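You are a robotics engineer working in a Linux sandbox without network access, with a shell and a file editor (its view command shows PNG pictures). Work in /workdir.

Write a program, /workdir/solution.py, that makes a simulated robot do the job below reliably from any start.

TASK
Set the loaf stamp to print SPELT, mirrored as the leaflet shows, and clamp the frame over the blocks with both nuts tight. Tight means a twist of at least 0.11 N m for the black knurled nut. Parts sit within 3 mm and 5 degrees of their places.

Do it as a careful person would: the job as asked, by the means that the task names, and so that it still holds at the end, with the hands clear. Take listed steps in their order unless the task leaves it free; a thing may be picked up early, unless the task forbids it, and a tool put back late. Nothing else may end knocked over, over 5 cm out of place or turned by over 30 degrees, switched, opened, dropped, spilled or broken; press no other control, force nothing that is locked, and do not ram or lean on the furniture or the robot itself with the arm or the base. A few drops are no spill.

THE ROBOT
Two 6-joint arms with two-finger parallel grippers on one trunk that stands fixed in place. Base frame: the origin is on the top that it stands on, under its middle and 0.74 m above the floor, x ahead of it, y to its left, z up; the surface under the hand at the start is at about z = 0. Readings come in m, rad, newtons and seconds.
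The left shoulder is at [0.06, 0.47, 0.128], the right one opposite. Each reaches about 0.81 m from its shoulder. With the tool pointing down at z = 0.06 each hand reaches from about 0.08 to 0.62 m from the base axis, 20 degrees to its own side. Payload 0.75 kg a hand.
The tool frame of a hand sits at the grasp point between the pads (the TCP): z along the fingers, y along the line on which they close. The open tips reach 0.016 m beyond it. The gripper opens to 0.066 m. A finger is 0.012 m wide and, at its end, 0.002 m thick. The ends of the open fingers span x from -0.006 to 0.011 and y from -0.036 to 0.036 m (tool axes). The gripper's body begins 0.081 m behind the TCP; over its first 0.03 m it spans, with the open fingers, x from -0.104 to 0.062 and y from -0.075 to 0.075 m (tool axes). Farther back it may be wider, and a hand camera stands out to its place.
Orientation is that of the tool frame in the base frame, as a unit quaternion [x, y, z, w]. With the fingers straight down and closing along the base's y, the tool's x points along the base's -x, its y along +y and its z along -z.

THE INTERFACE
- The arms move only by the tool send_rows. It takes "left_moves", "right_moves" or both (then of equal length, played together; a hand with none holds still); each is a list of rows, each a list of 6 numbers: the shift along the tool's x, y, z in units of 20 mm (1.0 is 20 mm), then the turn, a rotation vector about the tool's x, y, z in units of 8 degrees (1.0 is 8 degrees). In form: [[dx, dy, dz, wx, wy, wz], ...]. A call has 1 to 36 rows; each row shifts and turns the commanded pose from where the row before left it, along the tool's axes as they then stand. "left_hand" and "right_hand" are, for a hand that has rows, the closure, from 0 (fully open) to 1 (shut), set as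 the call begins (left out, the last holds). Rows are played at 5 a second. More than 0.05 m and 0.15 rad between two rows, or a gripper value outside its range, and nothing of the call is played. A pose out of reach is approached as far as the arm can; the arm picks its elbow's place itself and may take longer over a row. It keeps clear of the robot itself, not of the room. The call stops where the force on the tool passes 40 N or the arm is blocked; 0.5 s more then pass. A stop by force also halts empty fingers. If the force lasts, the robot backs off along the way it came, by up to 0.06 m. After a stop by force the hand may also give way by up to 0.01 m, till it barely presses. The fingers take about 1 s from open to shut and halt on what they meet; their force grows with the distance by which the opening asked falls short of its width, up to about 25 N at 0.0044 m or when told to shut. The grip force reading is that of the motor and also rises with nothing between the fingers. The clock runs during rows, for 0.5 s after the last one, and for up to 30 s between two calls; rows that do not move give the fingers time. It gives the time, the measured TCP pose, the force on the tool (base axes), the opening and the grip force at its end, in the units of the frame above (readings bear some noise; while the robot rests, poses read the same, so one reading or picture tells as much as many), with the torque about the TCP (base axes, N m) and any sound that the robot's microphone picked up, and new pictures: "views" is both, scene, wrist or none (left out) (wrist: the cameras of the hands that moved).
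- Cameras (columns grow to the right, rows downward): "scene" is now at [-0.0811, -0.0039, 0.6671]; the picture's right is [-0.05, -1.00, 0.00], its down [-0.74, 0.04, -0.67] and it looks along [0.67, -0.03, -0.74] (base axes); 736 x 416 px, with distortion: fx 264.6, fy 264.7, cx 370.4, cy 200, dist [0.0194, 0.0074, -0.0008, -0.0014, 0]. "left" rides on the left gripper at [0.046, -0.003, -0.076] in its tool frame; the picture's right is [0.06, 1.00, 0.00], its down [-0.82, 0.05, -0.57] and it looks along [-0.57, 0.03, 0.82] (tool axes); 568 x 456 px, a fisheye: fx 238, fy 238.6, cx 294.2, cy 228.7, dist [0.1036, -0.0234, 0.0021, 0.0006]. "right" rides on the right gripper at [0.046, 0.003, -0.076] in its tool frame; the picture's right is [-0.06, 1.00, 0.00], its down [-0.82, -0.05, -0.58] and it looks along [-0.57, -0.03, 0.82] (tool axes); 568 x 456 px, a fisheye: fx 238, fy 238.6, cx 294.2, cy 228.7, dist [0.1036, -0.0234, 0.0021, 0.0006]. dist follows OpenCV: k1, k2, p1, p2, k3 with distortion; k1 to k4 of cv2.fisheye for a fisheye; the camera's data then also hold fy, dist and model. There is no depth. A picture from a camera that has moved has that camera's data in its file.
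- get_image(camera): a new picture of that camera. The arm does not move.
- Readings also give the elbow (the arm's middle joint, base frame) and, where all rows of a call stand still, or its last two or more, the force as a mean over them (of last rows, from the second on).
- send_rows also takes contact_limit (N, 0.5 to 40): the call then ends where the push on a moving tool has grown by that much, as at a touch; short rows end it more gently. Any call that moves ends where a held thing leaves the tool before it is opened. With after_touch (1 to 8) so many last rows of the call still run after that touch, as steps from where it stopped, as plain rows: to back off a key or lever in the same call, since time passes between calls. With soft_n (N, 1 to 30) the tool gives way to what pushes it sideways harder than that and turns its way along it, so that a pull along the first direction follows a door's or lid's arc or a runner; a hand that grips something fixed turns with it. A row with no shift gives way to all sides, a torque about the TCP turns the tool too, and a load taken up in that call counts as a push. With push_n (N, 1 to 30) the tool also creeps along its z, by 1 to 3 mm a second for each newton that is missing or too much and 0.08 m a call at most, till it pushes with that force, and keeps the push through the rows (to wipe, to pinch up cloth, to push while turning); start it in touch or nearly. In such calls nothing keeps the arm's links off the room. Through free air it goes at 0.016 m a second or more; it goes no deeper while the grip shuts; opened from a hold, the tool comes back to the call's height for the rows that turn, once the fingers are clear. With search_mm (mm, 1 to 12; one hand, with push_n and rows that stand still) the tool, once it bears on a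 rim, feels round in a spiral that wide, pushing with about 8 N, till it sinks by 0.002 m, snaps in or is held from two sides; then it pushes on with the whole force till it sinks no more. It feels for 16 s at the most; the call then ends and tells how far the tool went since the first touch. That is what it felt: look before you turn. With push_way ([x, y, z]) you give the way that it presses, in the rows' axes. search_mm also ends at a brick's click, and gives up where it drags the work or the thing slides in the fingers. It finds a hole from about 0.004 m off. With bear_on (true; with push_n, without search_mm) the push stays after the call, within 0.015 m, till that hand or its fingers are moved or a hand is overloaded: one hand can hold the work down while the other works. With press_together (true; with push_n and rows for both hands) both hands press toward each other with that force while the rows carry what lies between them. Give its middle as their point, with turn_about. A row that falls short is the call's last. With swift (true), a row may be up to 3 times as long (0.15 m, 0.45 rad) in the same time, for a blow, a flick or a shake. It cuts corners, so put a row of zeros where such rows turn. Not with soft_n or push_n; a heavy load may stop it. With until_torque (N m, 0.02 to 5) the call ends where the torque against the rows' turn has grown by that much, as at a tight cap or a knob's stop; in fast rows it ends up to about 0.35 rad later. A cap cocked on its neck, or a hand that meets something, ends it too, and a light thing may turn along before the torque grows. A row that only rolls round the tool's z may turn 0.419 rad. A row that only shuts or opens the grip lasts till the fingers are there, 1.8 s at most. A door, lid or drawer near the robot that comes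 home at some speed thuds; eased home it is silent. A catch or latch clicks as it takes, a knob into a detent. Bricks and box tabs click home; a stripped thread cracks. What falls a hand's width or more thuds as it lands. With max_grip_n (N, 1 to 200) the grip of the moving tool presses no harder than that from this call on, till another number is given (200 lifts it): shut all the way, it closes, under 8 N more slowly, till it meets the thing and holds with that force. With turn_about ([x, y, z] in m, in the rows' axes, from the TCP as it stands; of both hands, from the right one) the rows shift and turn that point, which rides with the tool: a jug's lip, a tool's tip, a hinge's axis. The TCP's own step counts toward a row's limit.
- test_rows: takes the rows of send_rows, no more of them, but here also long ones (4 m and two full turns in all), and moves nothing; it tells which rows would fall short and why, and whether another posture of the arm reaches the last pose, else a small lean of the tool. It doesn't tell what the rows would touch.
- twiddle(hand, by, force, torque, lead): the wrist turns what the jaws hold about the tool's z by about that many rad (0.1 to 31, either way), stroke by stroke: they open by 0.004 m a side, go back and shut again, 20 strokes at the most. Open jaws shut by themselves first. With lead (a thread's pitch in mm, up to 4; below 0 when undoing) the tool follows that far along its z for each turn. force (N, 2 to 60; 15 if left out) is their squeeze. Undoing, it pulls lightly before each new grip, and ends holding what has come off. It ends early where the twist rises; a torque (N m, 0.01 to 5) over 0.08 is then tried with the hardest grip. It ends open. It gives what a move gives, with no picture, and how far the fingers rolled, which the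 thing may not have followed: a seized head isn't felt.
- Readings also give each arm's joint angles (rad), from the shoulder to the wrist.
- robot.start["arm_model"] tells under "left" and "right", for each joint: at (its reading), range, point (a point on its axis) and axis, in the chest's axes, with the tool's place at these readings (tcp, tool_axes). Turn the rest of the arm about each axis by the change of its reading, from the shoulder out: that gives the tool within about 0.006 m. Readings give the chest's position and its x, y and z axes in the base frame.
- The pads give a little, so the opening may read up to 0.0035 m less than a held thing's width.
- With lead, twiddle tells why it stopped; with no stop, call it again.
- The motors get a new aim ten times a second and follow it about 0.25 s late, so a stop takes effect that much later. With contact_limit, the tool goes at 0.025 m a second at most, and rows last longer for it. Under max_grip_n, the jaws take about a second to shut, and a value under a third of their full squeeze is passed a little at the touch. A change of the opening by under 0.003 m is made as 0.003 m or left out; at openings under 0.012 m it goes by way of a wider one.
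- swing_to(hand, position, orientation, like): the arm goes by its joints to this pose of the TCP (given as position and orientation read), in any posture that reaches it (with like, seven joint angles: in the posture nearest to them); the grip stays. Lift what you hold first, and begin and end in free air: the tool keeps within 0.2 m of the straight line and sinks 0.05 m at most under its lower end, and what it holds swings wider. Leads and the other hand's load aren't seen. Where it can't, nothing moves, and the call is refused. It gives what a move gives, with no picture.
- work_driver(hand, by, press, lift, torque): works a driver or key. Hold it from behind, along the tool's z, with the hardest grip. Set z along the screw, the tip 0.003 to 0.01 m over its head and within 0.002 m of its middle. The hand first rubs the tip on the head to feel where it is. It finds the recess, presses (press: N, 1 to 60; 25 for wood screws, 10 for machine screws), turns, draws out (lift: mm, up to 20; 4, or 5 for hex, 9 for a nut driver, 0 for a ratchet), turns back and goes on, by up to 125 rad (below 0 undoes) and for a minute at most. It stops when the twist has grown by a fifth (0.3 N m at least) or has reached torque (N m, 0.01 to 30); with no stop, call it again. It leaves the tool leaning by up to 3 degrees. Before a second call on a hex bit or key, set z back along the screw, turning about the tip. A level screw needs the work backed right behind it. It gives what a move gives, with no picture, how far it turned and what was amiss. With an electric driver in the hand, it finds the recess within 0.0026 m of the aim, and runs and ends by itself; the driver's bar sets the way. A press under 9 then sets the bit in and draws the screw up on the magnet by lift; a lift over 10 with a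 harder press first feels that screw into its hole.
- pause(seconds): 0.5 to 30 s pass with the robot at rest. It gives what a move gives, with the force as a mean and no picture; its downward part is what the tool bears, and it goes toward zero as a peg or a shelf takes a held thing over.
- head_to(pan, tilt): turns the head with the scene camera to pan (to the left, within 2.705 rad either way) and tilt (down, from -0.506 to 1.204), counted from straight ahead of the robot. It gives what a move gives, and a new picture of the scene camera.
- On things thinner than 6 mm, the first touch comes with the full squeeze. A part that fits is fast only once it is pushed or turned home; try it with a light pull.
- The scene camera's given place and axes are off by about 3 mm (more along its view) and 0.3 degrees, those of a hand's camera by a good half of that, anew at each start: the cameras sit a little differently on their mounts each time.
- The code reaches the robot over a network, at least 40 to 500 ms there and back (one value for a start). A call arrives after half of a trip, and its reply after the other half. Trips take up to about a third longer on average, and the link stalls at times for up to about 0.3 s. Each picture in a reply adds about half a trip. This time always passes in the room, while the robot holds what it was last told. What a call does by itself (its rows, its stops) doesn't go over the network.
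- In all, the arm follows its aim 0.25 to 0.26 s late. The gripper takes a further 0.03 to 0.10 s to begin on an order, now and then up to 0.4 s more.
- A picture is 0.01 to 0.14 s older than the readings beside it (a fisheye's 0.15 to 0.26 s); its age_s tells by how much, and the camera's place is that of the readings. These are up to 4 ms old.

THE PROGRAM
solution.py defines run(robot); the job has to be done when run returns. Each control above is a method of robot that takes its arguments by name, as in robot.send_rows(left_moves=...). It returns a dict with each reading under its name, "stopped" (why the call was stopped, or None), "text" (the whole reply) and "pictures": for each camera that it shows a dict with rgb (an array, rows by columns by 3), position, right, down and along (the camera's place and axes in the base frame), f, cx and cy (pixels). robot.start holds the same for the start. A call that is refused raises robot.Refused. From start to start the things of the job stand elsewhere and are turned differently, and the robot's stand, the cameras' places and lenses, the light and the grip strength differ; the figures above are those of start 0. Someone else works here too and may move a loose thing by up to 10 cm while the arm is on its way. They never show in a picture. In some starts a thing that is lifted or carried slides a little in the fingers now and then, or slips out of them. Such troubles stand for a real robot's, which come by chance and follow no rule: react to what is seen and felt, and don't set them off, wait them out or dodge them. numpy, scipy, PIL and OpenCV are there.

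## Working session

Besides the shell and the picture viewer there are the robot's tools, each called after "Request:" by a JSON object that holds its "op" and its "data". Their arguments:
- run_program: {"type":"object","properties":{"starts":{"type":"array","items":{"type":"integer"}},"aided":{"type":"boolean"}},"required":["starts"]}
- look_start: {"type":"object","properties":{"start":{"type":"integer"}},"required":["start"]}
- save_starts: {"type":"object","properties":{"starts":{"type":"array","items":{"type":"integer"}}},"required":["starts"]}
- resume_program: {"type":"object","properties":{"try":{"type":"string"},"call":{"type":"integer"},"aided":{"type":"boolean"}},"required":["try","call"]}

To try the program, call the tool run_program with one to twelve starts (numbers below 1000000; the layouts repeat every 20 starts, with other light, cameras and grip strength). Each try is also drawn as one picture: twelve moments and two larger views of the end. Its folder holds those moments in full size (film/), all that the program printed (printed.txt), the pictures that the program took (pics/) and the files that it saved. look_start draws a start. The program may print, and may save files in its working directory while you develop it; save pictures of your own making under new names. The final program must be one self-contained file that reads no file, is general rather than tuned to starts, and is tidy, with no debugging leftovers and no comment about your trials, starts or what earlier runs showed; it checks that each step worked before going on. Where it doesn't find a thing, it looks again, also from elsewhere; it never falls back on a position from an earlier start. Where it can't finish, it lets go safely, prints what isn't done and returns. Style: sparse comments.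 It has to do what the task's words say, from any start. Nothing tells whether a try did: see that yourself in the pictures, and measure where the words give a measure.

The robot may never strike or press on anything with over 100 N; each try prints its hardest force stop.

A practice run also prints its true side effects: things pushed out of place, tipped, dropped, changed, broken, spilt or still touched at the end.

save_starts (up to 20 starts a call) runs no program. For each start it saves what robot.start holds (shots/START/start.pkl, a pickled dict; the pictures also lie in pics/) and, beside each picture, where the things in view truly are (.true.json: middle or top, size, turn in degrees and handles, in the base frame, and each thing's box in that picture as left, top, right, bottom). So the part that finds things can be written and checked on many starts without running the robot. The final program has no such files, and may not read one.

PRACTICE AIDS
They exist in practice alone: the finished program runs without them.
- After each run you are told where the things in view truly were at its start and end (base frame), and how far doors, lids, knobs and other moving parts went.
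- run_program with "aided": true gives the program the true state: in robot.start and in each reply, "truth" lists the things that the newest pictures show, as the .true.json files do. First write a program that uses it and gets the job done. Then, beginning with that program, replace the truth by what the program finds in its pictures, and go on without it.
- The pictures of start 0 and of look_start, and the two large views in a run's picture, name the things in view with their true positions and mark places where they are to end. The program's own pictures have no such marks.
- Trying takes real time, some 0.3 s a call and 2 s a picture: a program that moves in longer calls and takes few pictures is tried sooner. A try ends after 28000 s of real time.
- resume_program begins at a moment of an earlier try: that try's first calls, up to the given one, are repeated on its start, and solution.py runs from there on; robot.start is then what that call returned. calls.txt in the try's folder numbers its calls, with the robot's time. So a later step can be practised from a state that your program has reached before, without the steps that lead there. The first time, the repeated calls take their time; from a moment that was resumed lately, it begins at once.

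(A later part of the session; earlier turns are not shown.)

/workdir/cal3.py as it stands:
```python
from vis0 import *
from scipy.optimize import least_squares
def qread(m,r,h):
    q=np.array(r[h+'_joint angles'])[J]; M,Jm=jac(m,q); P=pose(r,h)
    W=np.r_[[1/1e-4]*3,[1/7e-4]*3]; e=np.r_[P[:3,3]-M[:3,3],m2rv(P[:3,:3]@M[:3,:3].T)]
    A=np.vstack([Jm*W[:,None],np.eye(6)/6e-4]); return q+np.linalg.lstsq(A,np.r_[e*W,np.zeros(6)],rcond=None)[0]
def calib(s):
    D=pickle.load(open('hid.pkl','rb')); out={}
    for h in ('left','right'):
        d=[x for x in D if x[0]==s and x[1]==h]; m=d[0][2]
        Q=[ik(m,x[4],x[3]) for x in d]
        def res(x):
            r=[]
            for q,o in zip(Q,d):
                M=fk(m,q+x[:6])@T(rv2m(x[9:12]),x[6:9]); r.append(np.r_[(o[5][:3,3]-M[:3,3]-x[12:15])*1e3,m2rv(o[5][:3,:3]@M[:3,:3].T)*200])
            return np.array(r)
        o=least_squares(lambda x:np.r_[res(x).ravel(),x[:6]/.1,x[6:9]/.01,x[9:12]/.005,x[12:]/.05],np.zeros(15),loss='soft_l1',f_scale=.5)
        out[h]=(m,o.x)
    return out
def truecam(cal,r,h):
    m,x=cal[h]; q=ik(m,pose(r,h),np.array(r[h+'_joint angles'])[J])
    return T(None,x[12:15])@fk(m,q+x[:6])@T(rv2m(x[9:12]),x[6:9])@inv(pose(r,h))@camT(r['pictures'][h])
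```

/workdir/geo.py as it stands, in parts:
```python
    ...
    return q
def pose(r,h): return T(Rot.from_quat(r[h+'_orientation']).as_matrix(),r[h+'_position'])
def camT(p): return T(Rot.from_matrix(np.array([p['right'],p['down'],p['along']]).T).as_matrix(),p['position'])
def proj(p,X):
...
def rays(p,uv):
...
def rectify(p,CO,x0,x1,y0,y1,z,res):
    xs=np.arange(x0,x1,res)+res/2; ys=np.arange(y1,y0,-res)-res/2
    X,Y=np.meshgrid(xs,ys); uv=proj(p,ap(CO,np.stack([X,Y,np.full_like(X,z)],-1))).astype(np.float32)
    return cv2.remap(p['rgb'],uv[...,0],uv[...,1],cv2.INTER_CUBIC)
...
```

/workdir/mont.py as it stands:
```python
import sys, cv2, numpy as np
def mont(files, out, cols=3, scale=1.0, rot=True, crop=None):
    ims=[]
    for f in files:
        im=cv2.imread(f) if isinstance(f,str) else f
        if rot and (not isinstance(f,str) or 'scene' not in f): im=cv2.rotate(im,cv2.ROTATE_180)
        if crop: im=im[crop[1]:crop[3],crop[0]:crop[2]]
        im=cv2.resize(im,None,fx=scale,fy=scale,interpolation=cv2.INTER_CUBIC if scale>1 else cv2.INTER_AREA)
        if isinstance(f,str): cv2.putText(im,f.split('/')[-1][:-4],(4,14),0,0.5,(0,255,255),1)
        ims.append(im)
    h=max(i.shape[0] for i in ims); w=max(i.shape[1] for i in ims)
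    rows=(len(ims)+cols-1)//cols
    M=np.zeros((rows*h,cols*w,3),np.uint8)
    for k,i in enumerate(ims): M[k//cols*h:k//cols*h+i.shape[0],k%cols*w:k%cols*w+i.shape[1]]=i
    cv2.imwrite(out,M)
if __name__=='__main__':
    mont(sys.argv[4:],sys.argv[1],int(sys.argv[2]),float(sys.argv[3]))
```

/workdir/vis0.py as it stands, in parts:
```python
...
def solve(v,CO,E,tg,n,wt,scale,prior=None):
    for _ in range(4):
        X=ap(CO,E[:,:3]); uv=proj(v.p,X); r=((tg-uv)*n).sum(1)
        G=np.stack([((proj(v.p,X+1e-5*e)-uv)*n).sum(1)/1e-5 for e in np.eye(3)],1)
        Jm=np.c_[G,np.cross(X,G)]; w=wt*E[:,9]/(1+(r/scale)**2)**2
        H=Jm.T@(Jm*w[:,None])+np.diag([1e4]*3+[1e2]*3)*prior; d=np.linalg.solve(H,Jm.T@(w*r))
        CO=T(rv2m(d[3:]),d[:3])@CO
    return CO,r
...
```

View /workdir/pics/a.png

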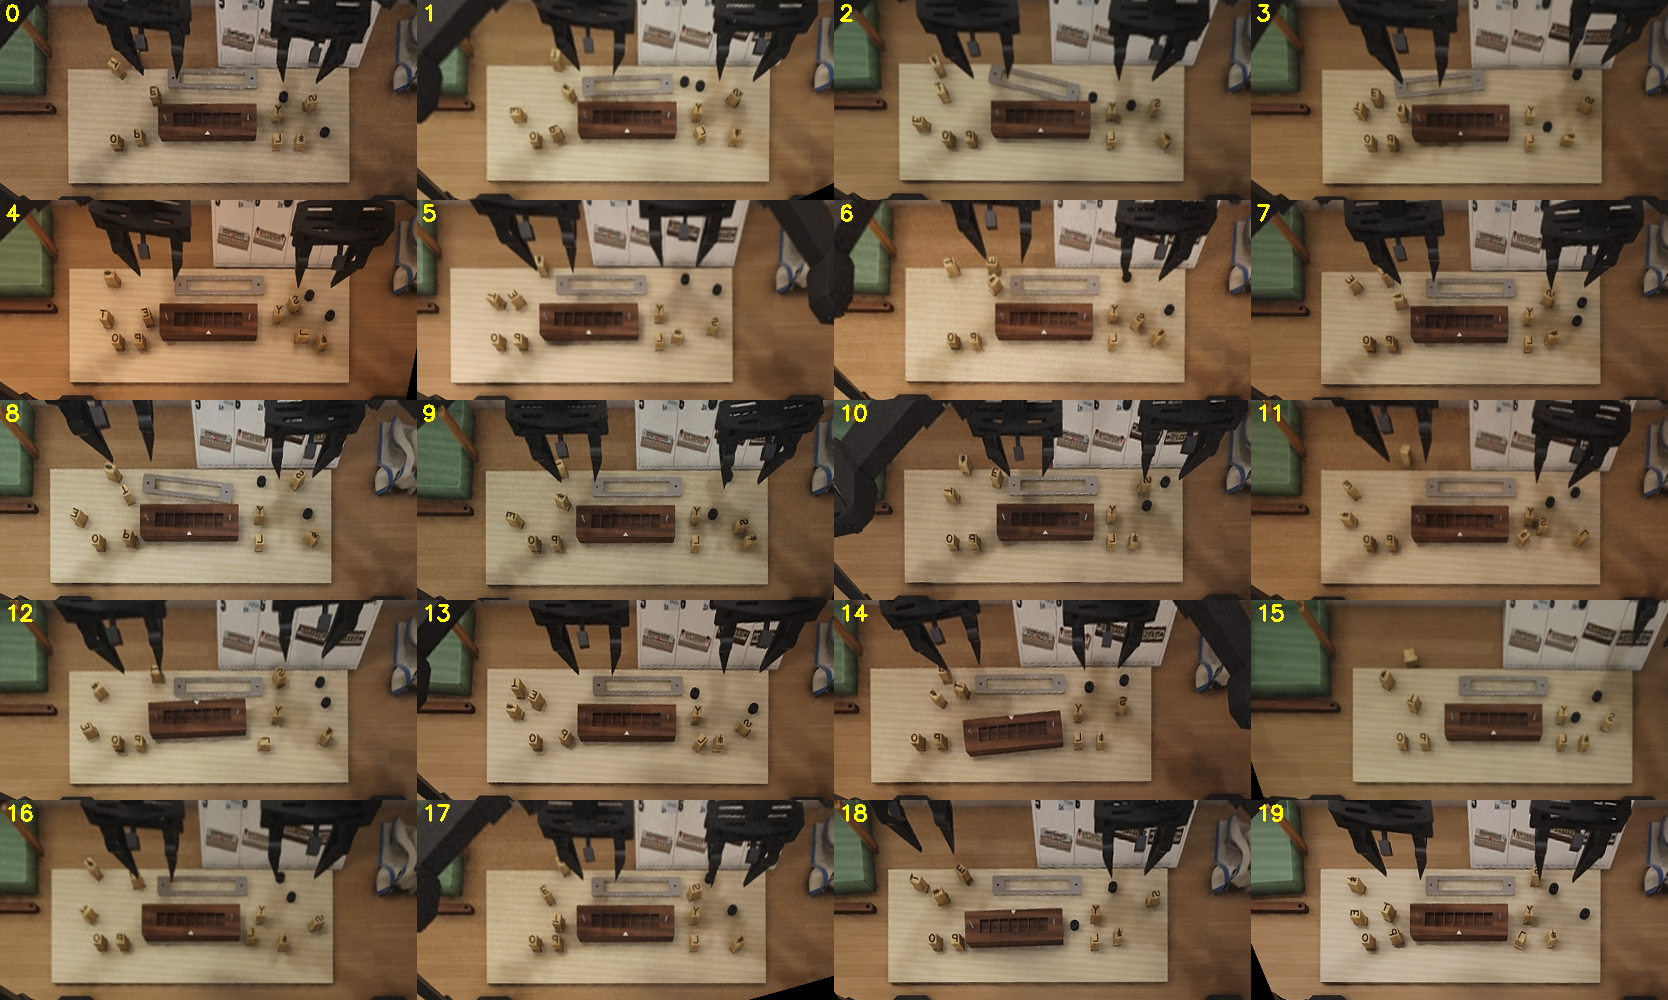

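```bash
cd /workdir; cat > gl.py <<'E'
from cal3 import *
from mont import mont
from scipy.special import erf
np.set_printoptions(precision=1,suppress=True,linewidth=170)
cal=calib(3)
st,log=pickle.load(open('runs/007_start3/out.pkl','rb'))
G={'ear':[[(0,-12),(0,12)],[(-6,-1),(0,-6),(6,-1)],[(-6,4.5),(0,0),(6,4.5)],[(-6,10.3),(0,5.5),(6,10.3)]],
'p':[[(6.5,-10),(6.5,10),(-1.5,10),(-5,8),(-6.5,4.5),(-5,.7),(-1.5,-1),(6.5,-1)]],
'e':[[(-6.5,10),(6.5,10),(6.5,-10),(-6.5,-10)],[(6.5,1),(-3.5,1)]],
'o':[[(7.2*np.sin(a),10.2*np.cos(a)) for a in np.arange(13)*np.pi/6]],
't':[[(-7.5,10),(7.5,10)],[(0,10),(0,-10)]],
'l':[[(5.5,10),(5.5,-10),(-6.5,-10)]],
'y':[[(-7,10),(0,0),(7,10)],[(0,0),(0,-10)]],
's':[[(-6,7),(-3,10),(2,10),(5.5,8),(6.5,4),(3.5,1.2),(-3.5,-1.2),(-6.5,-4),(-5.5,-8),(-2,-10),(3,-10),(6,-7)]]}
def raydist(o,D,A,B):
    u=B-A; L=np.linalg.norm(u); u=u/L; w=A-o
    du=D@u; s=np.clip(((D@w)*du-w@u)/np.maximum(1-du**2,1e-9),0,L)
    P=w+s[:,None]*u; return np.linalg.norm(P-(P*D).sum(1)[:,None]*D,axis=1)
ims=[]
for (k,S),i0 in zip(G.items(),(4,9,14,19,24,38,43,53)):
    views=[]
    for l in log[i0:i0+4]:
        h=l['h']; C=truecam(cal,l['r'],h); t=l['t']; p=l['r']['pictures'][h]
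        O=T(Rz(t['yaw']),[*t['centre'][:2],.047]); OC=inv(O)@C
        u0=proj(p,inv(OC)[:3,3]).round().astype(int); U,V=np.meshgrid(np.arange(-45,46)+u0[0],np.arange(-45,46)+u0[1]); uv=np.c_[U.ravel(),V.ravel()]
        D=rays(p,uv)@OC[:3,:3].T; o=OC[:3,3]*1e3; X=o-D*(o[2]/D[:,2:3]); ok=(abs(X[:,0])<10.5)&(abs(X[:,1])<14)
        views.append((o,D[ok],X[ok],p['rgb'][uv[ok,1],uv[ok,0],0].astype(float),p,OC))
    V0=np.concatenate([np.array(s,float) for s in S]); idx=np.cumsum([0]+[len(s) for s in S])
    def res(x):
        V=x[:V0.size].reshape(-1,2); r,z,bl=x[V0.size:V0.size+3]; out=[]
        for j,(o,D,X,I,_,_) in enumerate(views):
            sh=x[V0.size+3+2*j:][:2]; P=np.c_[V+sh,np.full(len(V),z)]
            d=np.min([raydist(o,D,P[a],P[a+1]) for s,e in zip(idx,idx[1:]) for a in range(s,e-1)],0)
            g=.5+.5*erf((d-r)/bl); A=np.c_[1-g,g,g*X[:,0],g*X[:,1]]
            out.append((A@np.linalg.lstsq(A,I,rcond=None)[0]-I)/10); out.append(sh*1)
        return np.r_[np.concatenate(out),(V-V0).ravel()*.05]
    o=least_squares(res,np.r_[V0.ravel(),1.4,1.2,.5,np.zeros(8)],loss='soft_l1',max_nfev=30)
    V=o.x[:V0.size].reshape(-1,2); V=V-(V.max(0)+V.min(0))/2
    print(k,V.round(1).tolist(),'r,z,bl',o.x[V0.size:V0.size+3].round(2).tolist(),'off',(o.x[:V0.size].reshape(-1,2)-V)[0],'rms',np.std(o.fun).round(2))
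E
python3 gl.py
```

```text
ear [[-0.1, -11.2], [-0.0, 11.2], [-5.5, -1.0], [-0.1, -5.5], [5.6, -0.9], [-5.5, 4.5], [0.2, -0.8], [5.5, 4.6], [-5.6, 9.9], [0.1, 4.9], [5.4, 9.8]] r,z,bl [1.37, 1.17, 0.72] off [ 0.1 -0. ] rms 1.0
p [[6.1, -9.7], [6.1, 9.7], [-1.8, 9.7], [-4.9, 7.9], [-6.1, 4.5], [-5.4, 1.6], [-2.8, -0.7], [6.1, -1.3]] r,z,bl [1.64, 1.66, 0.59] off [ 0.  -0.3] rms 0.84
e [[-6.0, 9.9], [6.1, 9.7], [6.0, -9.8], [-6.1, -9.9], [6.1, 0.8], [-2.5, 1.0]] r,z,bl [1.69, 1.92, 0.61] off [-0.1  0.3] rms 0.77
o [[-0.2, 9.2], [3.1, 8.1], [5.6, 4.6], [6.5, -0.2], [5.5, -4.7], [3.1, -8.0], [-0.0, -9.2], [-3.2, -8.0], [-5.6, -4.8], [-6.5, -0.2], [-5.6, 4.6], [-3.2, 8.0], [0.1, 9.2]] r,z,bl [1.51, 9.65, 0.62] off [-0.1 -1. ] rms 0.92
t [[-7.2, 9.8], [7.2, 9.8], [-0.0, 9.7], [-0.1, -9.8]] r,z,bl [1.65, 1.98, 0.62] off [-0.   0.3] rms 0.71
l [[6.0, 9.9], [5.8, -9.8], [-6.0, -9.9]] r,z,bl [1.71, 0.68, 0.76] off [ 0.8 -0.5] rms 0.74
y [[-6.8, 9.7], [-0.0, 0.2], [6.8, 9.8], [-0.1, -0.2], [-0.1, -9.8]] r,z,bl [1.66, 2.2, 0.68] off [ 0.3 -0.4] rms 0.66
s [[-5.7, 7.1], [-2.5, 9.4], [1.7, 9.6], [5.3, 7.6], [6.2, 4.3], [3.9, 1.2], [-4.3, -1.3], [-6.2, -4.2], [-5.3, -7.5], [-1.8, -9.6], [2.6, -9.4], [5.6, -7.1]] r,z,bl [1.61, 3.5, 0.67] off [0.2 0.3] rms 0.83
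```

```bash
cd /workdir; cat > v1.py <<'E'
from cal3 import *
from mont import mont
cal=calib(3)
st,log=pickle.load(open('runs/007_start3/out.pkl','rb'))
ims=[]
g=lambda im:(255*(im/255.)**.55).astype(np.uint8)[...,::-1].copy()
for i in (58,59,60,61):
    l=log[i]; h=l['h']; C=truecam(cal,l['r'],h); t=l['t']
    O=T(Rz(-90),[*t['centre'][:2],.025])
    ims.append(g(rectify(l['r']['pictures'][h],inv(C)@O,-.025,.025,-.025,.025,0,.000125)))
for i in (29,30,32,33):
    l=log[i]; h=l['h']; C=truecam(cal,l['r'],h)
    O=T(Rz(96),[.49,.136,.02])
    ims.append(g(rectify(l['r']['pictures'][h],inv(C)@O,.07,.15,-.04,.04,0,.0002)))
mont(ims,'pics/a.png',4,1,rot=False)
ims=[g(rectify(log[i]['r']['pictures']['left'],inv(truecam(cal,log[i]['r'],'left'))@O,-.16,.16,-.04,.04,0,.0002)) for i in (31,34)]
mont(ims,'pics/b.png',1,1,rot=False)
E
python3 v1.py
```

```text
(no output)
```

View /workdir/pics/a.png

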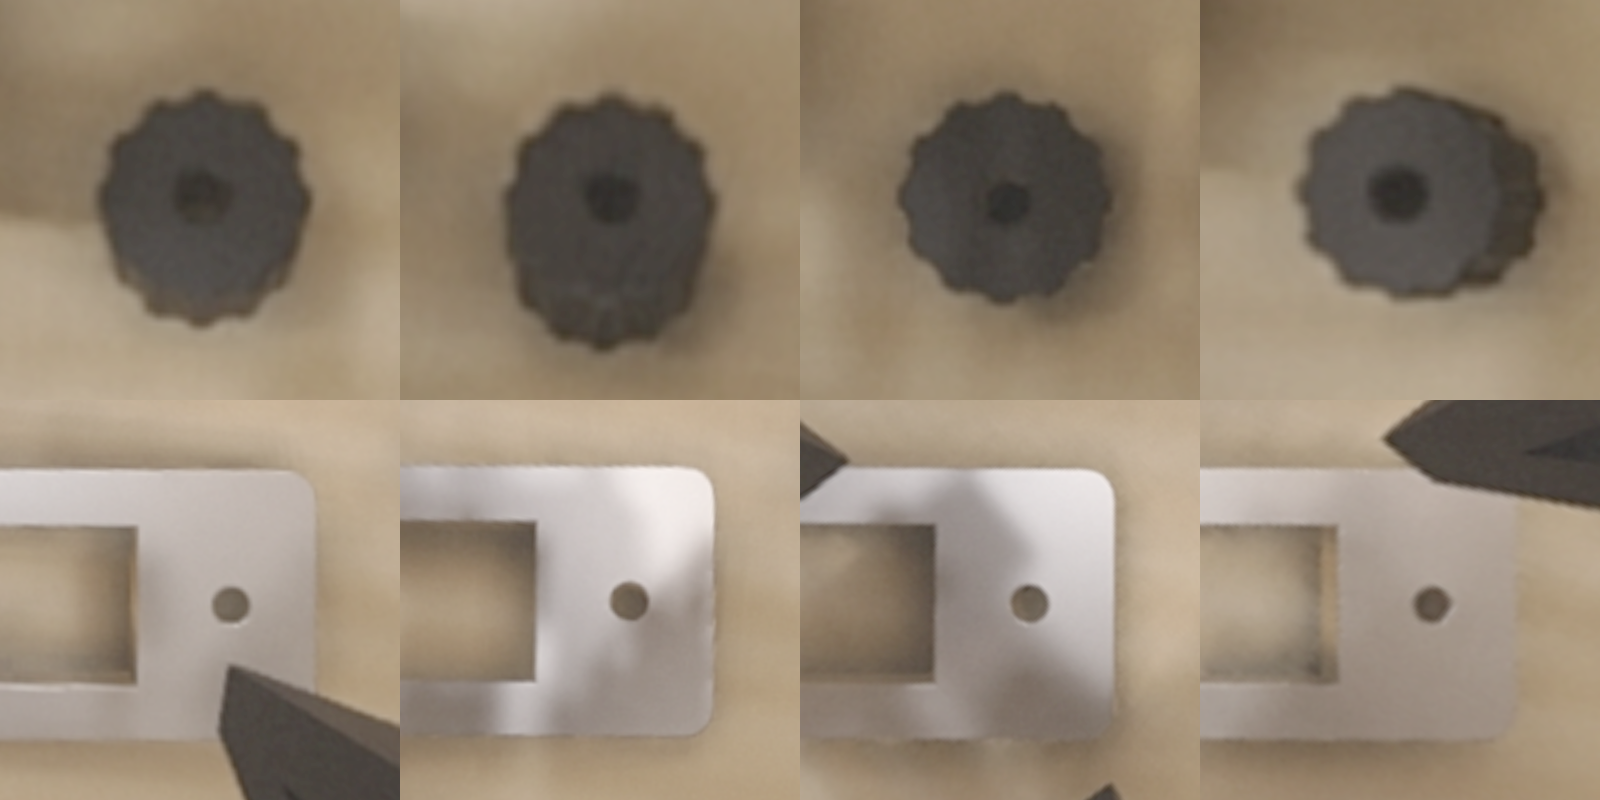

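View /workdir/pics/b.png

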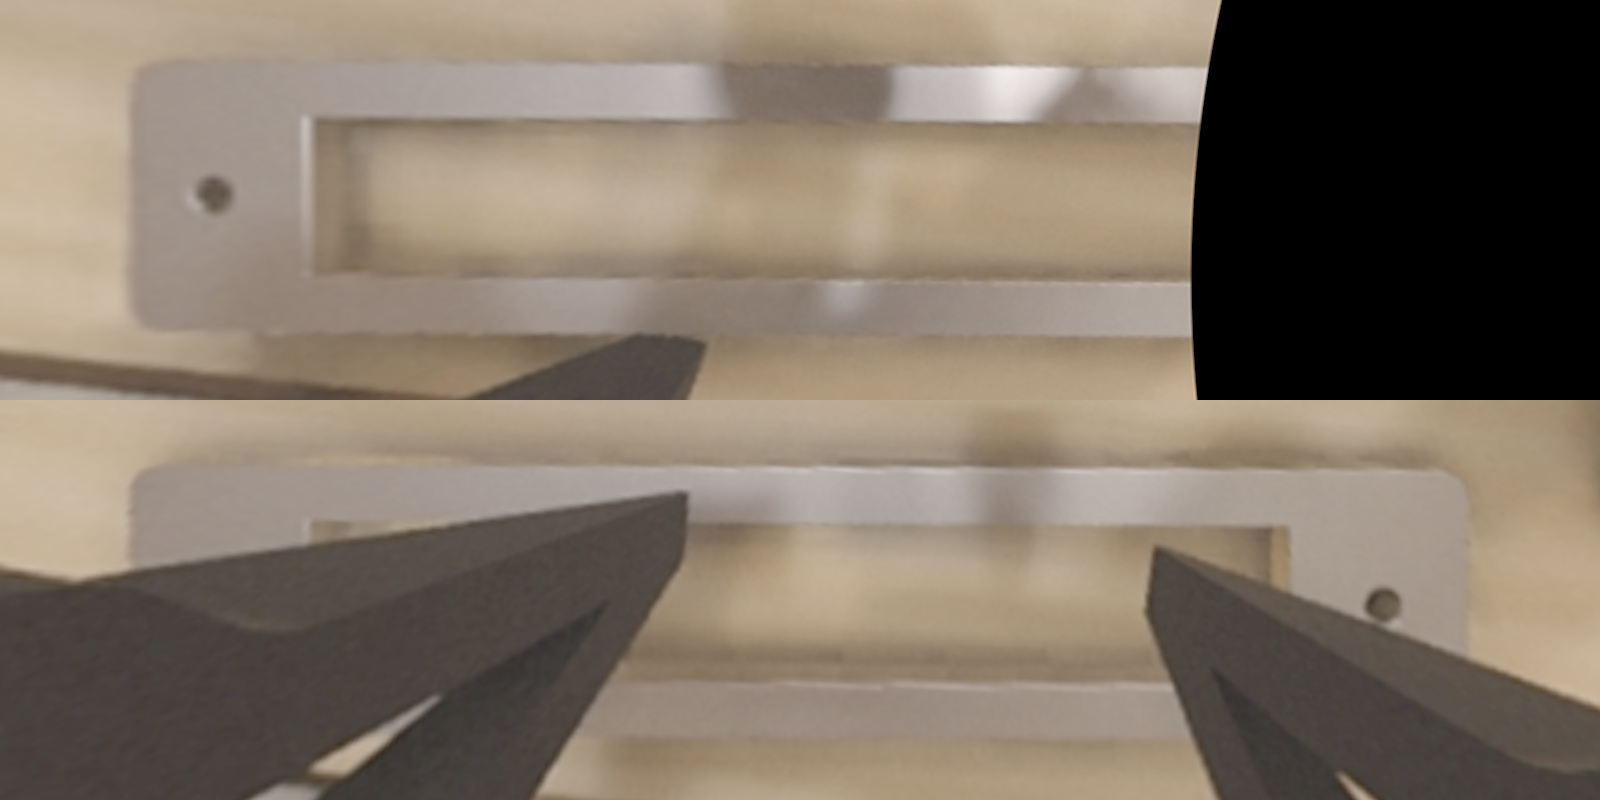

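```bash
cd /workdir
mkdir -p src; cat > src/a_geometry.py <<'E'
"""Sets the loaf stamp to print SPELT and clamps the frame over the blocks with both nuts."""
import itertools

import cv2
import numpy as np
from scipy.optimize import least_squares
from scipy.spatial.transform import Rotation

MM = 0.001
DEG = np.pi / 180
EX, EY, EZ = np.eye(3)


class Trouble(Exception):
    """A step did not work; the job looks at things afresh."""


# ---------------------------------------------------------------- geometry

def pose(position=(0, 0, 0), turn=(0, 0, 0)):
    m = np.eye(4)
    turn = np.asarray(turn, float)
    m[:3, :3] = turn if turn.ndim == 2 else cv2.Rodrigues(turn)[0]
    m[:3, 3] = position
    return m


def shift(x=0.0, y=0.0, z=0.0):
    return pose((x, y, z))


def spin(axis, angle):
    return pose(turn=np.asarray(axis) * angle)


def inv(m):
    return pose(-m[:3, :3].T @ m[:3, 3], m[:3, :3].T)


def apply(m, points):
    return np.asarray(points, float) @ m[:3, :3].T + m[:3, 3]


def rotvec(r):
    return Rotation.from_matrix(r[:3, :3]).as_rotvec()


def twist(m):
    return np.r_[m[:3, 3], rotvec(m)]


def yaw_of(m):
    return np.arctan2(m[1, 0] - m[0, 1], m[0, 0] + m[1, 1])


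def tilt_of(m):
    return np.arccos(np.clip(m[2, 2], -1, 1))


def levelled(m, z=None):
    return pose((m[0, 3], m[1, 3], m[2, 3] if z is None else z), EZ * yaw_of(m))


def norm(v):
    return np.linalg.norm(v, axis=-1)


def unit(v):
    return v / (norm(v)[..., None] + 1e-12)


def gap(a, b):
    return norm(a[:2, 3] - b[:2, 3])


def grid(xs, ys, z=0.0):
    x, y = np.meshgrid(xs, ys)
    return np.stack([x, y, np.full(x.shape, z)], -1)


def box(x, y, z0, z1, at=0.0):
    """A box as its middle and half sizes; the arguments are in mm."""
    return np.array([[at, 0, (z0 + z1) / 2], [x, y, (z1 - z0) / 2]]) * MM


def box_distance(points, b):
    d = np.abs(points - b[0]) - b[1]
    return norm(np.maximum(d, 0)) + np.minimum(d.max(-1), 0)


def hidden(points, eye, b, grow):
    """Which points the box hides from the eye."""
    way = eye - points
    way = np.where(np.abs(way) < 1e-9, 1e-9, way)
    t0, t1 = (b[0] - b[1] - grow - points) / way, (b[0] + b[1] + grow - points) / way
    return np.maximum(np.minimum(t0, t1).max(-1), 0) < np.minimum(np.maximum(t0, t1).min(-1), 1)

E
cat > src/b_parts.py <<'E'

# ---------------------------------------------------------------- the parts
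# The stock's origin is the middle of its top, x along the row, y away from the triangle.
# The board's origin is on its top, that of every other part in the middle of its underside.

BOARD_TOP = 12 * MM
STOCK_HEIGHT = 30 * MM
PITCH = 28 * MM
POCKET_DEPTH = 9 * MM
STUD_X = 117 * MM
STUD_TOP = 22 * MM
BLOCK_TOP = 35 * MM
GLYPH_Z = 36 * MM
FRAME_TOP = 8 * MM
NUT_TOP = 13 * MM
NUT_RADIUS = 12.9 * MM

# Pockets in the leaflet's order, counted from the middle of the row.
SETTING = [(-3, 'ear'), (3, 'ear'), (2, 'S'), (1, 'P'), (0, 'E'), (-1, 'L'), (-2, 'T')]

# Raised strokes in mm, as seen from above with the triangle nearest.
GLYPHS = {
    'ear': [[(0, -11.2), (0, 11.2)]] + [[(-5.5, y + 4.8), (0, y), (5.5, y + 4.8)] for y in (-5.8, -0.4, 5)],
    'S': [[(-5.7, 7.1), (-2.5, 9.5), (1.8, 9.7), (5.3, 7.6), (6.2, 4.3), (4.1, 1.2), (-4.1, -1.2),
           (-6.2, -4.3), (-5.3, -7.6), (-1.8, -9.7), (2.5, -9.5), (5.7, -7.1)]],
    'P': [[(6.1, -9.8), (6.1, 9.8), (-1.8, 9.8), (-4.9, 7.9), (-6.1, 4.5), (-5.4, 1.6), (-2.8, -0.7),
           (6.1, -1.2)]],
    'E': [[(-6.1, 9.8), (6.1, 9.8), (6.1, -9.8), (-6.1, -9.8)], [(6.1, 0.9), (-2.5, 0.9)]],
    'L': [[(6, 9.8), (6, -9.8), (-6, -9.8)]],
    'T': [[(-7.2, 9.8), (7.2, 9.8)], [(0, 9.8), (0, -9.8)]],
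    'O': [[(6.9 * np.sin(a), 9.8 * np.cos(a)) for a in np.arange(13) * np.pi / 6]],
    'Y': [[(-6.8, 9.8), (0, 0), (6.8, 9.8)], [(0, 0), (0, -9.8)]],
}
STROKES = {name: np.array([pair for line in lines for pair in zip(line, line[1:])]) * MM
           for name, lines in GLYPHS.items()}

BOXES = {
    'board': [box(420, 170, -12, 0)],
    'leaflet': [box(210, 2, 0, 290)],
    'stock': [box(140, 45, -30, 0), box(3, 3, 0, 22, at=117), box(3, 3, 0, 22, at=-117)],
    'block': [box(12, 15, 9, 35), box(12, 19, 1.2, 9), box(10.8, 17.8, 0, 1.2)],
    'frame': [box(133, 5.6, 0, 8) + [EY * y * MM, EY * 0] for y in (-21.4, 21.4)]
             + [box(17.7, 27, 0, 8, at=x) for x in (-115.3, 115.3)],
    'nut': [box(12, 12, 0, 13)],
}

# What rises across an edge: brightness, blueness, or any colour either way.
BRIGHT, BLUE, ANY = range(3)


def stroke_radius(glyph):
    return (1.35 if glyph == 'ear' else 1.62) * MM


def stroke_distance(glyph, xy):
    """Distance of points from the raised strokes of a glyph, below zero within them."""
    a, b = STROKES[glyph][:, 0], STROKES[glyph][:, 1]
    d = xy[..., None, :2] - a
    t = np.clip((d * (b - a)).sum(-1) / ((b - a) ** 2).sum(-1), 0, 1)
    return norm(d - t[..., None] * (b - a)).min(-1) - stroke_radius(glyph)


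def edge_points(points, along, toward, channel, weight):
    """Rows of point, direction, side on which the channel is higher, channel and weight."""
    n = len(points)
    return np.c_[points, np.broadcast_to(along, (n, 3)), np.broadcast_to(toward, (n, 3)),
                 np.full(n, channel), np.full(n, weight)]


def edge(a, b, toward, step, channel=BRIGHT, weight=1.0):
    a, b = np.asarray(a, float), np.asarray(b, float)
    n = max(2, round(norm(b - a) / step))
    return edge_points(a + (b - a) * (np.arange(n)[:, None] + 0.5) / n, unit(b - a), toward, channel, weight)


def sides(x, y, z, trim, at=0.0):
    """The four sides of a level rectangle as their two ends and outward normal."""
    for normal, along, out, length in ((EX, EY, x, y), (-EX, EY, x, y), (EY, EX, y, x), (-EY, EX, y, x)):
        middle = normal * out + [at, 0, z]
        yield middle - along * (length - trim), middle + along * (length - trim), normal


def ring(radius, z, count, at=0.0):
    a = np.arange(count) * 2 * np.pi / count
    out = np.c_[np.cos(a), np.sin(a), 0 * a]
    return out * radius + [at, 0, z], np.cross(EZ, out), out


def board_edges(eye, fine):
    return np.vstack([edge(a, b, -n, 12 * MM) for a, b, n in sides(0.42, 0.17, 0, 5 * MM)])


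def stock_edges(eye, fine):
    rows = []
    for a, b, n in sides(0.14, 0.045, 0, 5 * MM):
        if (eye - a) @ n < 0:
            rows.append(edge(a, b, n, 4 * MM))
        elif fine:
            rows.append(edge(a, b, -n, 4 * MM, weight=0.3))
        if (eye - a) @ n > 0.01:
            rows.append(edge(a - EZ * STOCK_HEIGHT, b - EZ * STOCK_HEIGHT, -EZ, 4 * MM,
                             weight=0.05 if fine else 0.5))
    if fine:
        corners = np.array([[-7.3, -42.2, 0], [7.3, -42.2, 0], [0, -31.8, 0]]) * MM
        for a, b in zip(corners, np.roll(corners, 1, 0)):
            rows.append(edge(0.85 * a + 0.15 * b, 0.15 * a + 0.85 * b, corners.mean(0) - (a + b) / 2, 1.2 * MM))
        for k in range(-3, 4):
            rows += [edge(a, b, n, 3 * MM) for a, b, n in sides(12.6 * MM, 19.6 * MM, 0, 2 * MM, k * PITCH)]
    return np.vstack(rows)


def frame_edges(eye, fine):
    rows = [edge(a, b, -n, 3 * MM, BLUE) for a, b, n in sides(0.133, 0.027, FRAME_TOP, 7 * MM)]
    rows += [edge(a, b, n, 3 * MM, BLUE) for a, b, n in sides(97.6 * MM, 15.8 * MM, FRAME_TOP, 2 * MM)]
    if fine:
        rows += [edge_points(*ring(3.7 * MM, FRAME_TOP, 12, x), BLUE, 1.0) for x in (-STUD_X, STUD_X)]
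    return np.vstack(rows)


def nut_edges(eye, fine):
    rows = []
    for z, side in ((NUT_TOP, 1), (0, -1)):
        e = edge_points(*ring(NUT_RADIUS, z, 60), BRIGHT, 1.0)
        rim = ((eye - e[:, :3]) * e[:, 6:9]).sum(1) * (eye[2] - z) * side * side
        rows.append(e[(rim < 0) == ((eye[2] - z) * side > 0)])
    return np.vstack(rows)


def glyph_edges(glyph, eye):
    rows, radius = [], stroke_radius(glyph)
    for a, b in STROKES[glyph]:
        line = edge(np.r_[a, GLYPH_Z], np.r_[b, GLYPH_Z], EZ, 1.2 * MM)
        along, ends = line[0, 3:6], np.c_[[a, b], [GLYPH_Z] * 2]
        sight = unit(eye - line[0, :3])
        across, ahead = unit(np.cross(along, sight)), unit(along - sight * (along @ sight))
        for points, way, out in ((line[:, :3], along, across), (line[:, :3], along, -across),
                                 (ends[:1], across, -ahead), (ends[1:], across, ahead)):
            rows.append(edge_points(points + out * radius, way, out, BRIGHT, 1.0))
    e = np.vstack(rows)
    beyond = e[:, :3] + e[:, 6:9] * 1.2 * MM
    on_plane = beyond + (eye - beyond) * ((GLYPH_Z - beyond[:, 2]) / (eye[2] - beyond[:, 2]))[:, None]
    return e[stroke_distance(glyph, on_plane) > 0.9 * MM]


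def block_edges(glyph, eye):
    rows = []

    def add(a, b, n, m):
        """The edge between the faces with the normals n and m; outlines count most."""
        facing = int((eye - a) @ n > 0) + int((eye - a) @ m > 0)
        if facing:
            rows.append(edge(a, b, n, 2 * MM, ANY, 0.6 if facing == 1 else 0.2))

    for (middle, half), lowest in zip(BOXES['block'], (False, True)):
        top, foot = middle[2] + half[2], middle[2] - half[2]
        for a, b, n in sides(half[0], half[1], top, 1.5 * MM):
            if not lowest or n[1]:
                add(a, b, n, EZ)
        if lowest:
            for a, b, n in sides(half[0], half[1], foot, 1.5 * MM):
                add(a, b, n, -EZ)
        for i, j in itertools.product((-1, 1), repeat=2):
            corner = np.array([i * half[0], j * half[1], 0])
            add(corner + EZ * (foot + MM), corner + EZ * (top - MM), EX * i, EY * j)
    e = np.vstack(rows)
    for b in BOXES['block'][:2]:
        e = e[~hidden(e[:, :3], eye, b, -0.2 * MM)]
    if glyph and unit(eye - EZ * GLYPH_Z)[2] > 0.4:
        e = np.vstack([e, glyph_edges(glyph, eye)])
    return e


class Thing:
    def __init__(self, kind, place, glyph=None):
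        self.kind, self.pose, self.glyph = kind, place, glyph

    def edges(self, eye, fine):
        if self.kind == 'block':
            return block_edges(self.glyph, eye)
        return {'board': board_edges, 'stock': stock_edges, 'frame': frame_edges, 'nut': nut_edges}[
            self.kind](eye, fine)

    def distance(self, points):
        local = apply(inv(self.pose), points)
        return np.min([box_distance(local, b) for b in BOXES[self.kind]], 0)

    def middle(self):
        return apply(self.pose, EZ * {'block': 20 * MM, 'nut': NUT_TOP / 2}.get(self.kind, 0))

    def at(self, place):
        return Thing(self.kind, place, self.glyph)

E
cat > src/c_vision.py <<'E'

# ---------------------------------------------------------------- seeing

# Outline of a finger as its camera sees it: tool axes in mm, y counted from the pad.
FINGER_OUTLINE = np.array([[8, -1.5, 21], [-3.5, -1.5, 20], [-38, 7, -48], [-22, 6, -57], [-22, 6, -70],
                           [10, 8, -76], [24, 60, -70], [27, 40, -45], [26.5, 24, -42], [25, 18, -38]]) * MM


def camera_pose(picture):
    axes = np.array([picture['right'], picture['down'], picture['along']]).T
    return pose(picture['position'], Rotation.from_matrix(axes).as_matrix())


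def sample(image, uv):
    flat = np.ascontiguousarray(uv.reshape(-1, uv.shape[-2], 2), np.float32)
    return cv2.remap(image, flat, None, cv2.INTER_LINEAR).reshape(uv.shape[:-1] + image.shape[2:])


class View:
    """A picture with its camera's pose; a hand's own fingers are masked out."""

    def __init__(self, picture, camera, tool=None, width=None):
        self.picture, self.camera, self.tool = picture, camera, tool
        self.rgb = cv2.GaussianBlur(picture['rgb'].astype(np.float32), (0, 0), 0.6)
        rows, columns = self.rgb.shape[:2]
        free = np.zeros((rows, columns), np.uint8)
        free[1:-1, 1:-1] = 1
        if tool is not None:
            free &= cv2.circle(np.zeros_like(free), (columns // 2, rows // 2), round(0.486 * columns), 1, -1)
            for side in (-1, 1):
                c = (FINGER_OUTLINE + EY * width / 2) * [1, side, 1]
                outline = np.vstack([np.linspace(a, b, 8) for a, b in zip(c, np.roll(c, -1, 0))])
                cv2.fillPoly(free, [self.project(apply(tool, outline)).round().astype(np.int32)], 0)
            body = grid([-21 * MM], np.linspace(-1, 1, 30) ** 3 * 0.3, -63 * MM)[:, 0]
            outline = np.vstack([self.project(apply(tool, body)), [[columns + 50, rows + 50], [-50, rows + 50]]])
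            cv2.fillPoly(free, [outline.round().astype(np.int32)], 0)
            free = cv2.erode(free, np.ones((7, 7), np.uint8))
        self.free = free.astype(np.float32)

    def project(self, points):
        p, k = self.picture, self.picture['dist']
        x, y, z = np.moveaxis(apply(inv(self.camera), points), -1, 0)
        if p['model'] == 'fisheye':
            r = np.hypot(x, y) + 1e-12
            angle = np.minimum(np.arctan2(r, z), 1.8)
            scale = angle * np.polyval([k[3], k[2], k[1], k[0], 1], angle ** 2) / r
            u, v = x * scale, y * scale
        else:
            x, y = x / np.maximum(z, 0.01), y / np.maximum(z, 0.01)
            r2 = x * x + y * y
            scale = np.polyval([k[4], k[1], k[0], 1], r2)
            u = x * scale + 2 * k[2] * x * y + k[3] * (r2 + 2 * x * x)
            v = y * scale + k[2] * (r2 + 2 * y * y) + 2 * k[3] * x * y
        return np.stack([p['f'] * u + p['cx'], p['fy'] * v + p['cy']], -1)

    def colours(self, points):
        """The colours at these points, and which of the points the picture shows."""
        uv = self.project(points)
        return sample(self.rgb, uv), sample(self.free, uv) > 0.99

    def unhidden(self, points, others):
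        seen = np.ones(points.shape[:-1], bool)
        for other in others:
            back = inv(other.pose)
            local, eye = apply(back, points), apply(back, self.camera[:3, 3])
            for b in BOXES[other.kind]:
                seen &= ~hidden(local, eye, b, 1.2 * MM)
        return seen

    def find_edges(self, thing, reach, others=()):
        """Looks for each of the thing's edge points across its edge, this many pixels to both sides."""
        e = thing.edges(apply(inv(thing.pose), self.camera[:3, 3]), reach < 4)
        points = apply(thing.pose, e[:, :3])
        uv = self.project(points)
        seen = (sample(self.free, uv) > 0.99) & self.unhidden(points, others)
        if not seen.any():
            return np.zeros((0, 9))
        e, uv = e[seen], uv[seen]
        along, toward = (self.project(apply(thing.pose, e[:, :3] + 1e-4 * e[:, i:i + 3])) - uv for i in (3, 6))
        along = unit(along)
        normal = along[:, ::-1] * [-1, 1]
        normal *= np.where((toward * normal).sum(1) < 0, -1, 1)[:, None]
        steps = np.arange(-reach - 1.5, reach + 1.6, 0.5)
        line = uv[:, None] + steps[:, None] * normal[:, None]
        rgb = sum(sample(self.rgb, line + o * along[:, None]) for o in (-1.2, 0, 1.2)) / 3
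        free = sample(self.free, line) > 0.99
        rise, level, steps = rgb[:, 4:] - rgb[:, :-4], (rgb[:, 4:] + rgb[:, :-4]).mean(2) / 2 + 5, steps[2:-2]
        tint = rgb[..., 2].sum(1, keepdims=True) / (rgb[..., 0].sum(1, keepdims=True) + 1)
        rise = np.choose(e[:, 9:10].astype(int),
                         [rise.mean(2), rise[..., 2] - 0.85 * tint * rise[..., 0], norm(rise) / 1.7])
        peak = (rise[:, 1:-1] >= rise[:, :-2]) & (rise[:, 1:-1] > rise[:, 2:]) & free[:, 5:-1] & free[:, 1:-5]
        strength = np.where(peak, (rise / level)[:, 1:-1], 0)
        n = np.arange(len(e))
        i = (strength * np.exp(-0.7 * (steps[1:-1] / reach) ** 2)).argmax(1)
        a, b, c = rise[n, i], rise[n, i + 1], rise[n, i + 2]
        offset = steps[i + 1] + np.clip(0.25 * (a - c) / np.minimum(a - 2 * b + c, -1e-6), -0.5, 0.5)
        trust = np.clip(strength[n, i] / (0.3 if thing.kind in ('stock', 'nut') and reach > 3 else 0.08) - 0.3, 0, 1)
        return np.c_[e[:, :3], uv + offset[:, None] * normal, normal, e[:, 10], trust]


def fit(thing, views, spread, reaches=(6, 4, 2.5, 2), others=()):
    """Fits the thing's edges to the views, its pose being known within spread (its own axes).

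    Gives the thing at the fitted pose, the share of its edges that were found, and how many were in sight.
    """
    prior, stiffness = thing.pose, np.diag((0.5 / np.asarray(spread, float)) ** 2)
    for reach in reaches:
        found = [(v, v.find_edges(thing, reach, others)) for v in views]
        found = [(v, f) for v, f in found if len(f)]
        if not found:
            return thing, 0.0, 0
        weight, trust = np.vstack([f for _, f in found])[:, 7:].T
        for _ in range(3):
            errors, slopes = [], []
            for v, f in found:
                uv = v.project(apply(thing.pose, f[None, :, :3] + np.vstack([[0, 0, 0], np.eye(3)])[:, None] * 1e-5))
                slope = ((uv[1:] - uv[0]) * f[:, 5:7]).sum(2).T / 1e-5
                errors.append(((f[:, 3:5] - uv[0]) * f[:, 5:7]).sum(1))
                slopes.append(np.c_[slope, np.cross(f[:, :3], slope)])
            error, slope = np.concatenate(errors), np.vstack(slopes)
            w = 0.25 * weight * trust / (1 + (error / max(0.7, 0.5 * reach - 0.5)) ** 2) ** 2
            step = np.linalg.solve(slope.T @ (slope * w[:, None]) + stiffness,
                                   slope.T @ (w * error) - stiffness @ twist(inv(prior) @ thing.pose))
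            thing = thing.at(thing.pose @ pose(step[:3], step[3:]))
    return thing, (weight * trust * (np.abs(error) < 0.9)).sum() / weight.sum(), len(weight)


def spread(xy, z, tilt, yaw):
    return [xy * MM, xy * MM, z * MM, tilt * DEG, tilt * DEG, yaw * DEG]

E
cat > build.sh <<'E'
#!/bin/sh
cd /workdir; cat src/*.py > core.py
E
chmod +x build.sh; ./build.sh
cat > bk.py <<'E'
import core as c, pickle, numpy as np, cv2
import cal3, geo
from mont import mont
np.set_printoptions(precision=2,suppress=True,linewidth=170)
def show(v,things,S=60,k=3.3,centre=None,reach=2):
    u=v.project(things[0].middle() if centre is None else centre)
    im=cv2.getRectSubPix(v.picture['rgb'],(2*S+1,2*S+1),(float(u[0]),float(u[1])))
    im=cv2.resize((255*(im/255.)**.7).astype(np.uint8),None,fx=k,fy=k,interpolation=cv2.INTER_CUBIC)[...,::-1].copy()
    for t in things:
        f=v.find_edges(t,reach)
        if not len(f): continue
        uv=v.project(c.apply(t.pose,f[:,:3])); e=((f[:,3:5]-uv)*f[:,5:7]).sum(1)
        for p,ee,w in zip((uv-u+S+.5)*k-.5,e,f[:,8]):
            cv2.circle(im,(int(p[0]*16),int(p[1]*16)),20,(0,255,0) if abs(ee)<.9 and w>.3 else (0,0,255),-1,cv2.LINE_AA,4)
    return im
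if __name__=='__main__':
    cal=cal3.calib(3)
    st,log=pickle.load(open('runs/007_start3/out.pkl','rb'))
    ims=[]
    for l in log:
        if 't' not in l or 'block' not in l['tag']: continue
        h=l['h']; r=l['r']; C=cal3.truecam(cal,r,h); t=l['t']; p=r['pictures'][h]
        v=c.View(p,C,C@c.inv(c.camera_pose(p))@geo.pose(r,h),r[h+'_width'])
        g='ear' if 'ear' in t['name'] else t['name'][7].upper()
        b=c.Thing('block',c.pose([*t['centre'][:2],.012],c.EZ*t['yaw']*c.DEG),g)
        b2,q,n=c.fit(b,[v],c.spread(5,5,10,10))
        d=c.twist(c.inv(b.pose)@b2.pose); print(g,d[:3]*1e3,d[3:]/c.DEG,round(q,2),n)
        ims.append(show(v,[b2],45,3))
    mont(ims[:24],'pics/a.png',6,1)
E
python3 bk.py
```

```text
ear [-0.31 -0.62 -2.06] [ 0.13  0.11 -0.16] 0.88 134
ear [-0.34  0.87 -1.7 ] [ 0.98  0.16 -0.47] 0.85 155
ear [-0.8   0.94 -4.33] [1.61 0.83 0.34] 0.97 155
ear [ 0.61 -0.11 -1.93] [ 0.11 -0.21  0.15] 0.89 156
P [ 0.15 -1.23 -0.27] [0.03 0.34 0.24] 0.86 172
P [ 0.07 -0.13  0.2 ] [-0.18 -1.23  0.13] 0.78 189
P [ 0.46 -0.96 -0.83] [-1.41 -0.46  0.26] 0.83 142
P [ 0.11 -0.08 -0.08] [-0.15  0.3   0.44] 0.87 180
E [0.13 0.11 0.46] [-1.01 -0.67 -0.63] 0.87 176
E [0.12 0.08 1.31] [-0.3   0.86 -0.61] 0.77 193
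E [5.28 0.5  1.27] [ 0.48 -8.33 -0.51] 0.76 193
E [ 0.   -0.53  1.13] [-0.74 -0.84 -0.29] 0.82 193
O [ 0.23 -0.04 -0.77] [ 0.76  0.04 -0.18] 0.85 186
O [ 0.66 -0.17 -0.08] [-0.08 -1.02 -0.4 ] 0.83 199
O [ 1.26 -0.65  0.16] [-0.37 -1.78 -0.3 ] 0.87 144
O [ 0.28 -0.17 -0.55] [0.18 0.54 0.37] 0.85 192
T [ 0.71 -1.49 -2.85] [-0.52 -0.89  0.22] 0.92 150
T [-1.24  0.5  -2.91] [ 0.33  0.55 -0.44] 0.75 171
T [ 1.94 -3.03 -3.55] [-5.75 -3.77 -0.09] 0.92 120
T [ 0.36 -0.65 -2.65] [-1.81  0.43 -0.93] 0.81 167
L [ 1.72  0.92 -3.54] [ 0.36 -0.56  0.24] 0.9 150
L [ 0.65  0.07 -0.41] [ 0.42 -0.09  0.26] 0.84 159
L [ 3.06  0.69 -3.57] [ 1.09 -3.8  -0.61] 0.91 110
L [ 1.81 -0.23 -1.56] [ 0.95 -1.44  0.09] 0.86 159
Y [ 0.5   0.98 -1.42] [ 0.9   0.11 -0.19] 0.84 151
Y [-0.48  0.21 -0.85] [-0.35  0.45  0.02] 0.86 161
Y [-1.32  0.24 -3.64] [ 0.46  1.05 -0.53] 0.92 135
Y [ 1.   -0.33 -1.17] [-0.38 -0.14 -0.01] 0.86 184
ear [-1.51  1.3   0.08] [ 0.14  2.32 -0.82] 0.86 155
ear [-0.7   0.05 -1.53] [ 0.14 -0.17 -0.14] 0.87 134
ear [ 2.16 -2.82 -2.77] [-5.16 -4.37  0.08] 0.68 155
ear [-0.45  1.07 -1.71] [-0.17 -0.06  0.11] 0.85 166
S [1.33 0.99 0.49] [ 0.88 -0.6  -0.36] 0.82 205
S [1.08 1.29 0.7 ] [ 0.94 -0.72 -1.01] 0.87 170
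S [0.36 0.22 1.3 ] [-0.5   0.04 -0.92] 0.73 179
S [0.26 0.65 0.69] [ 0.21 -0.13 -0.31] 0.84 202
```

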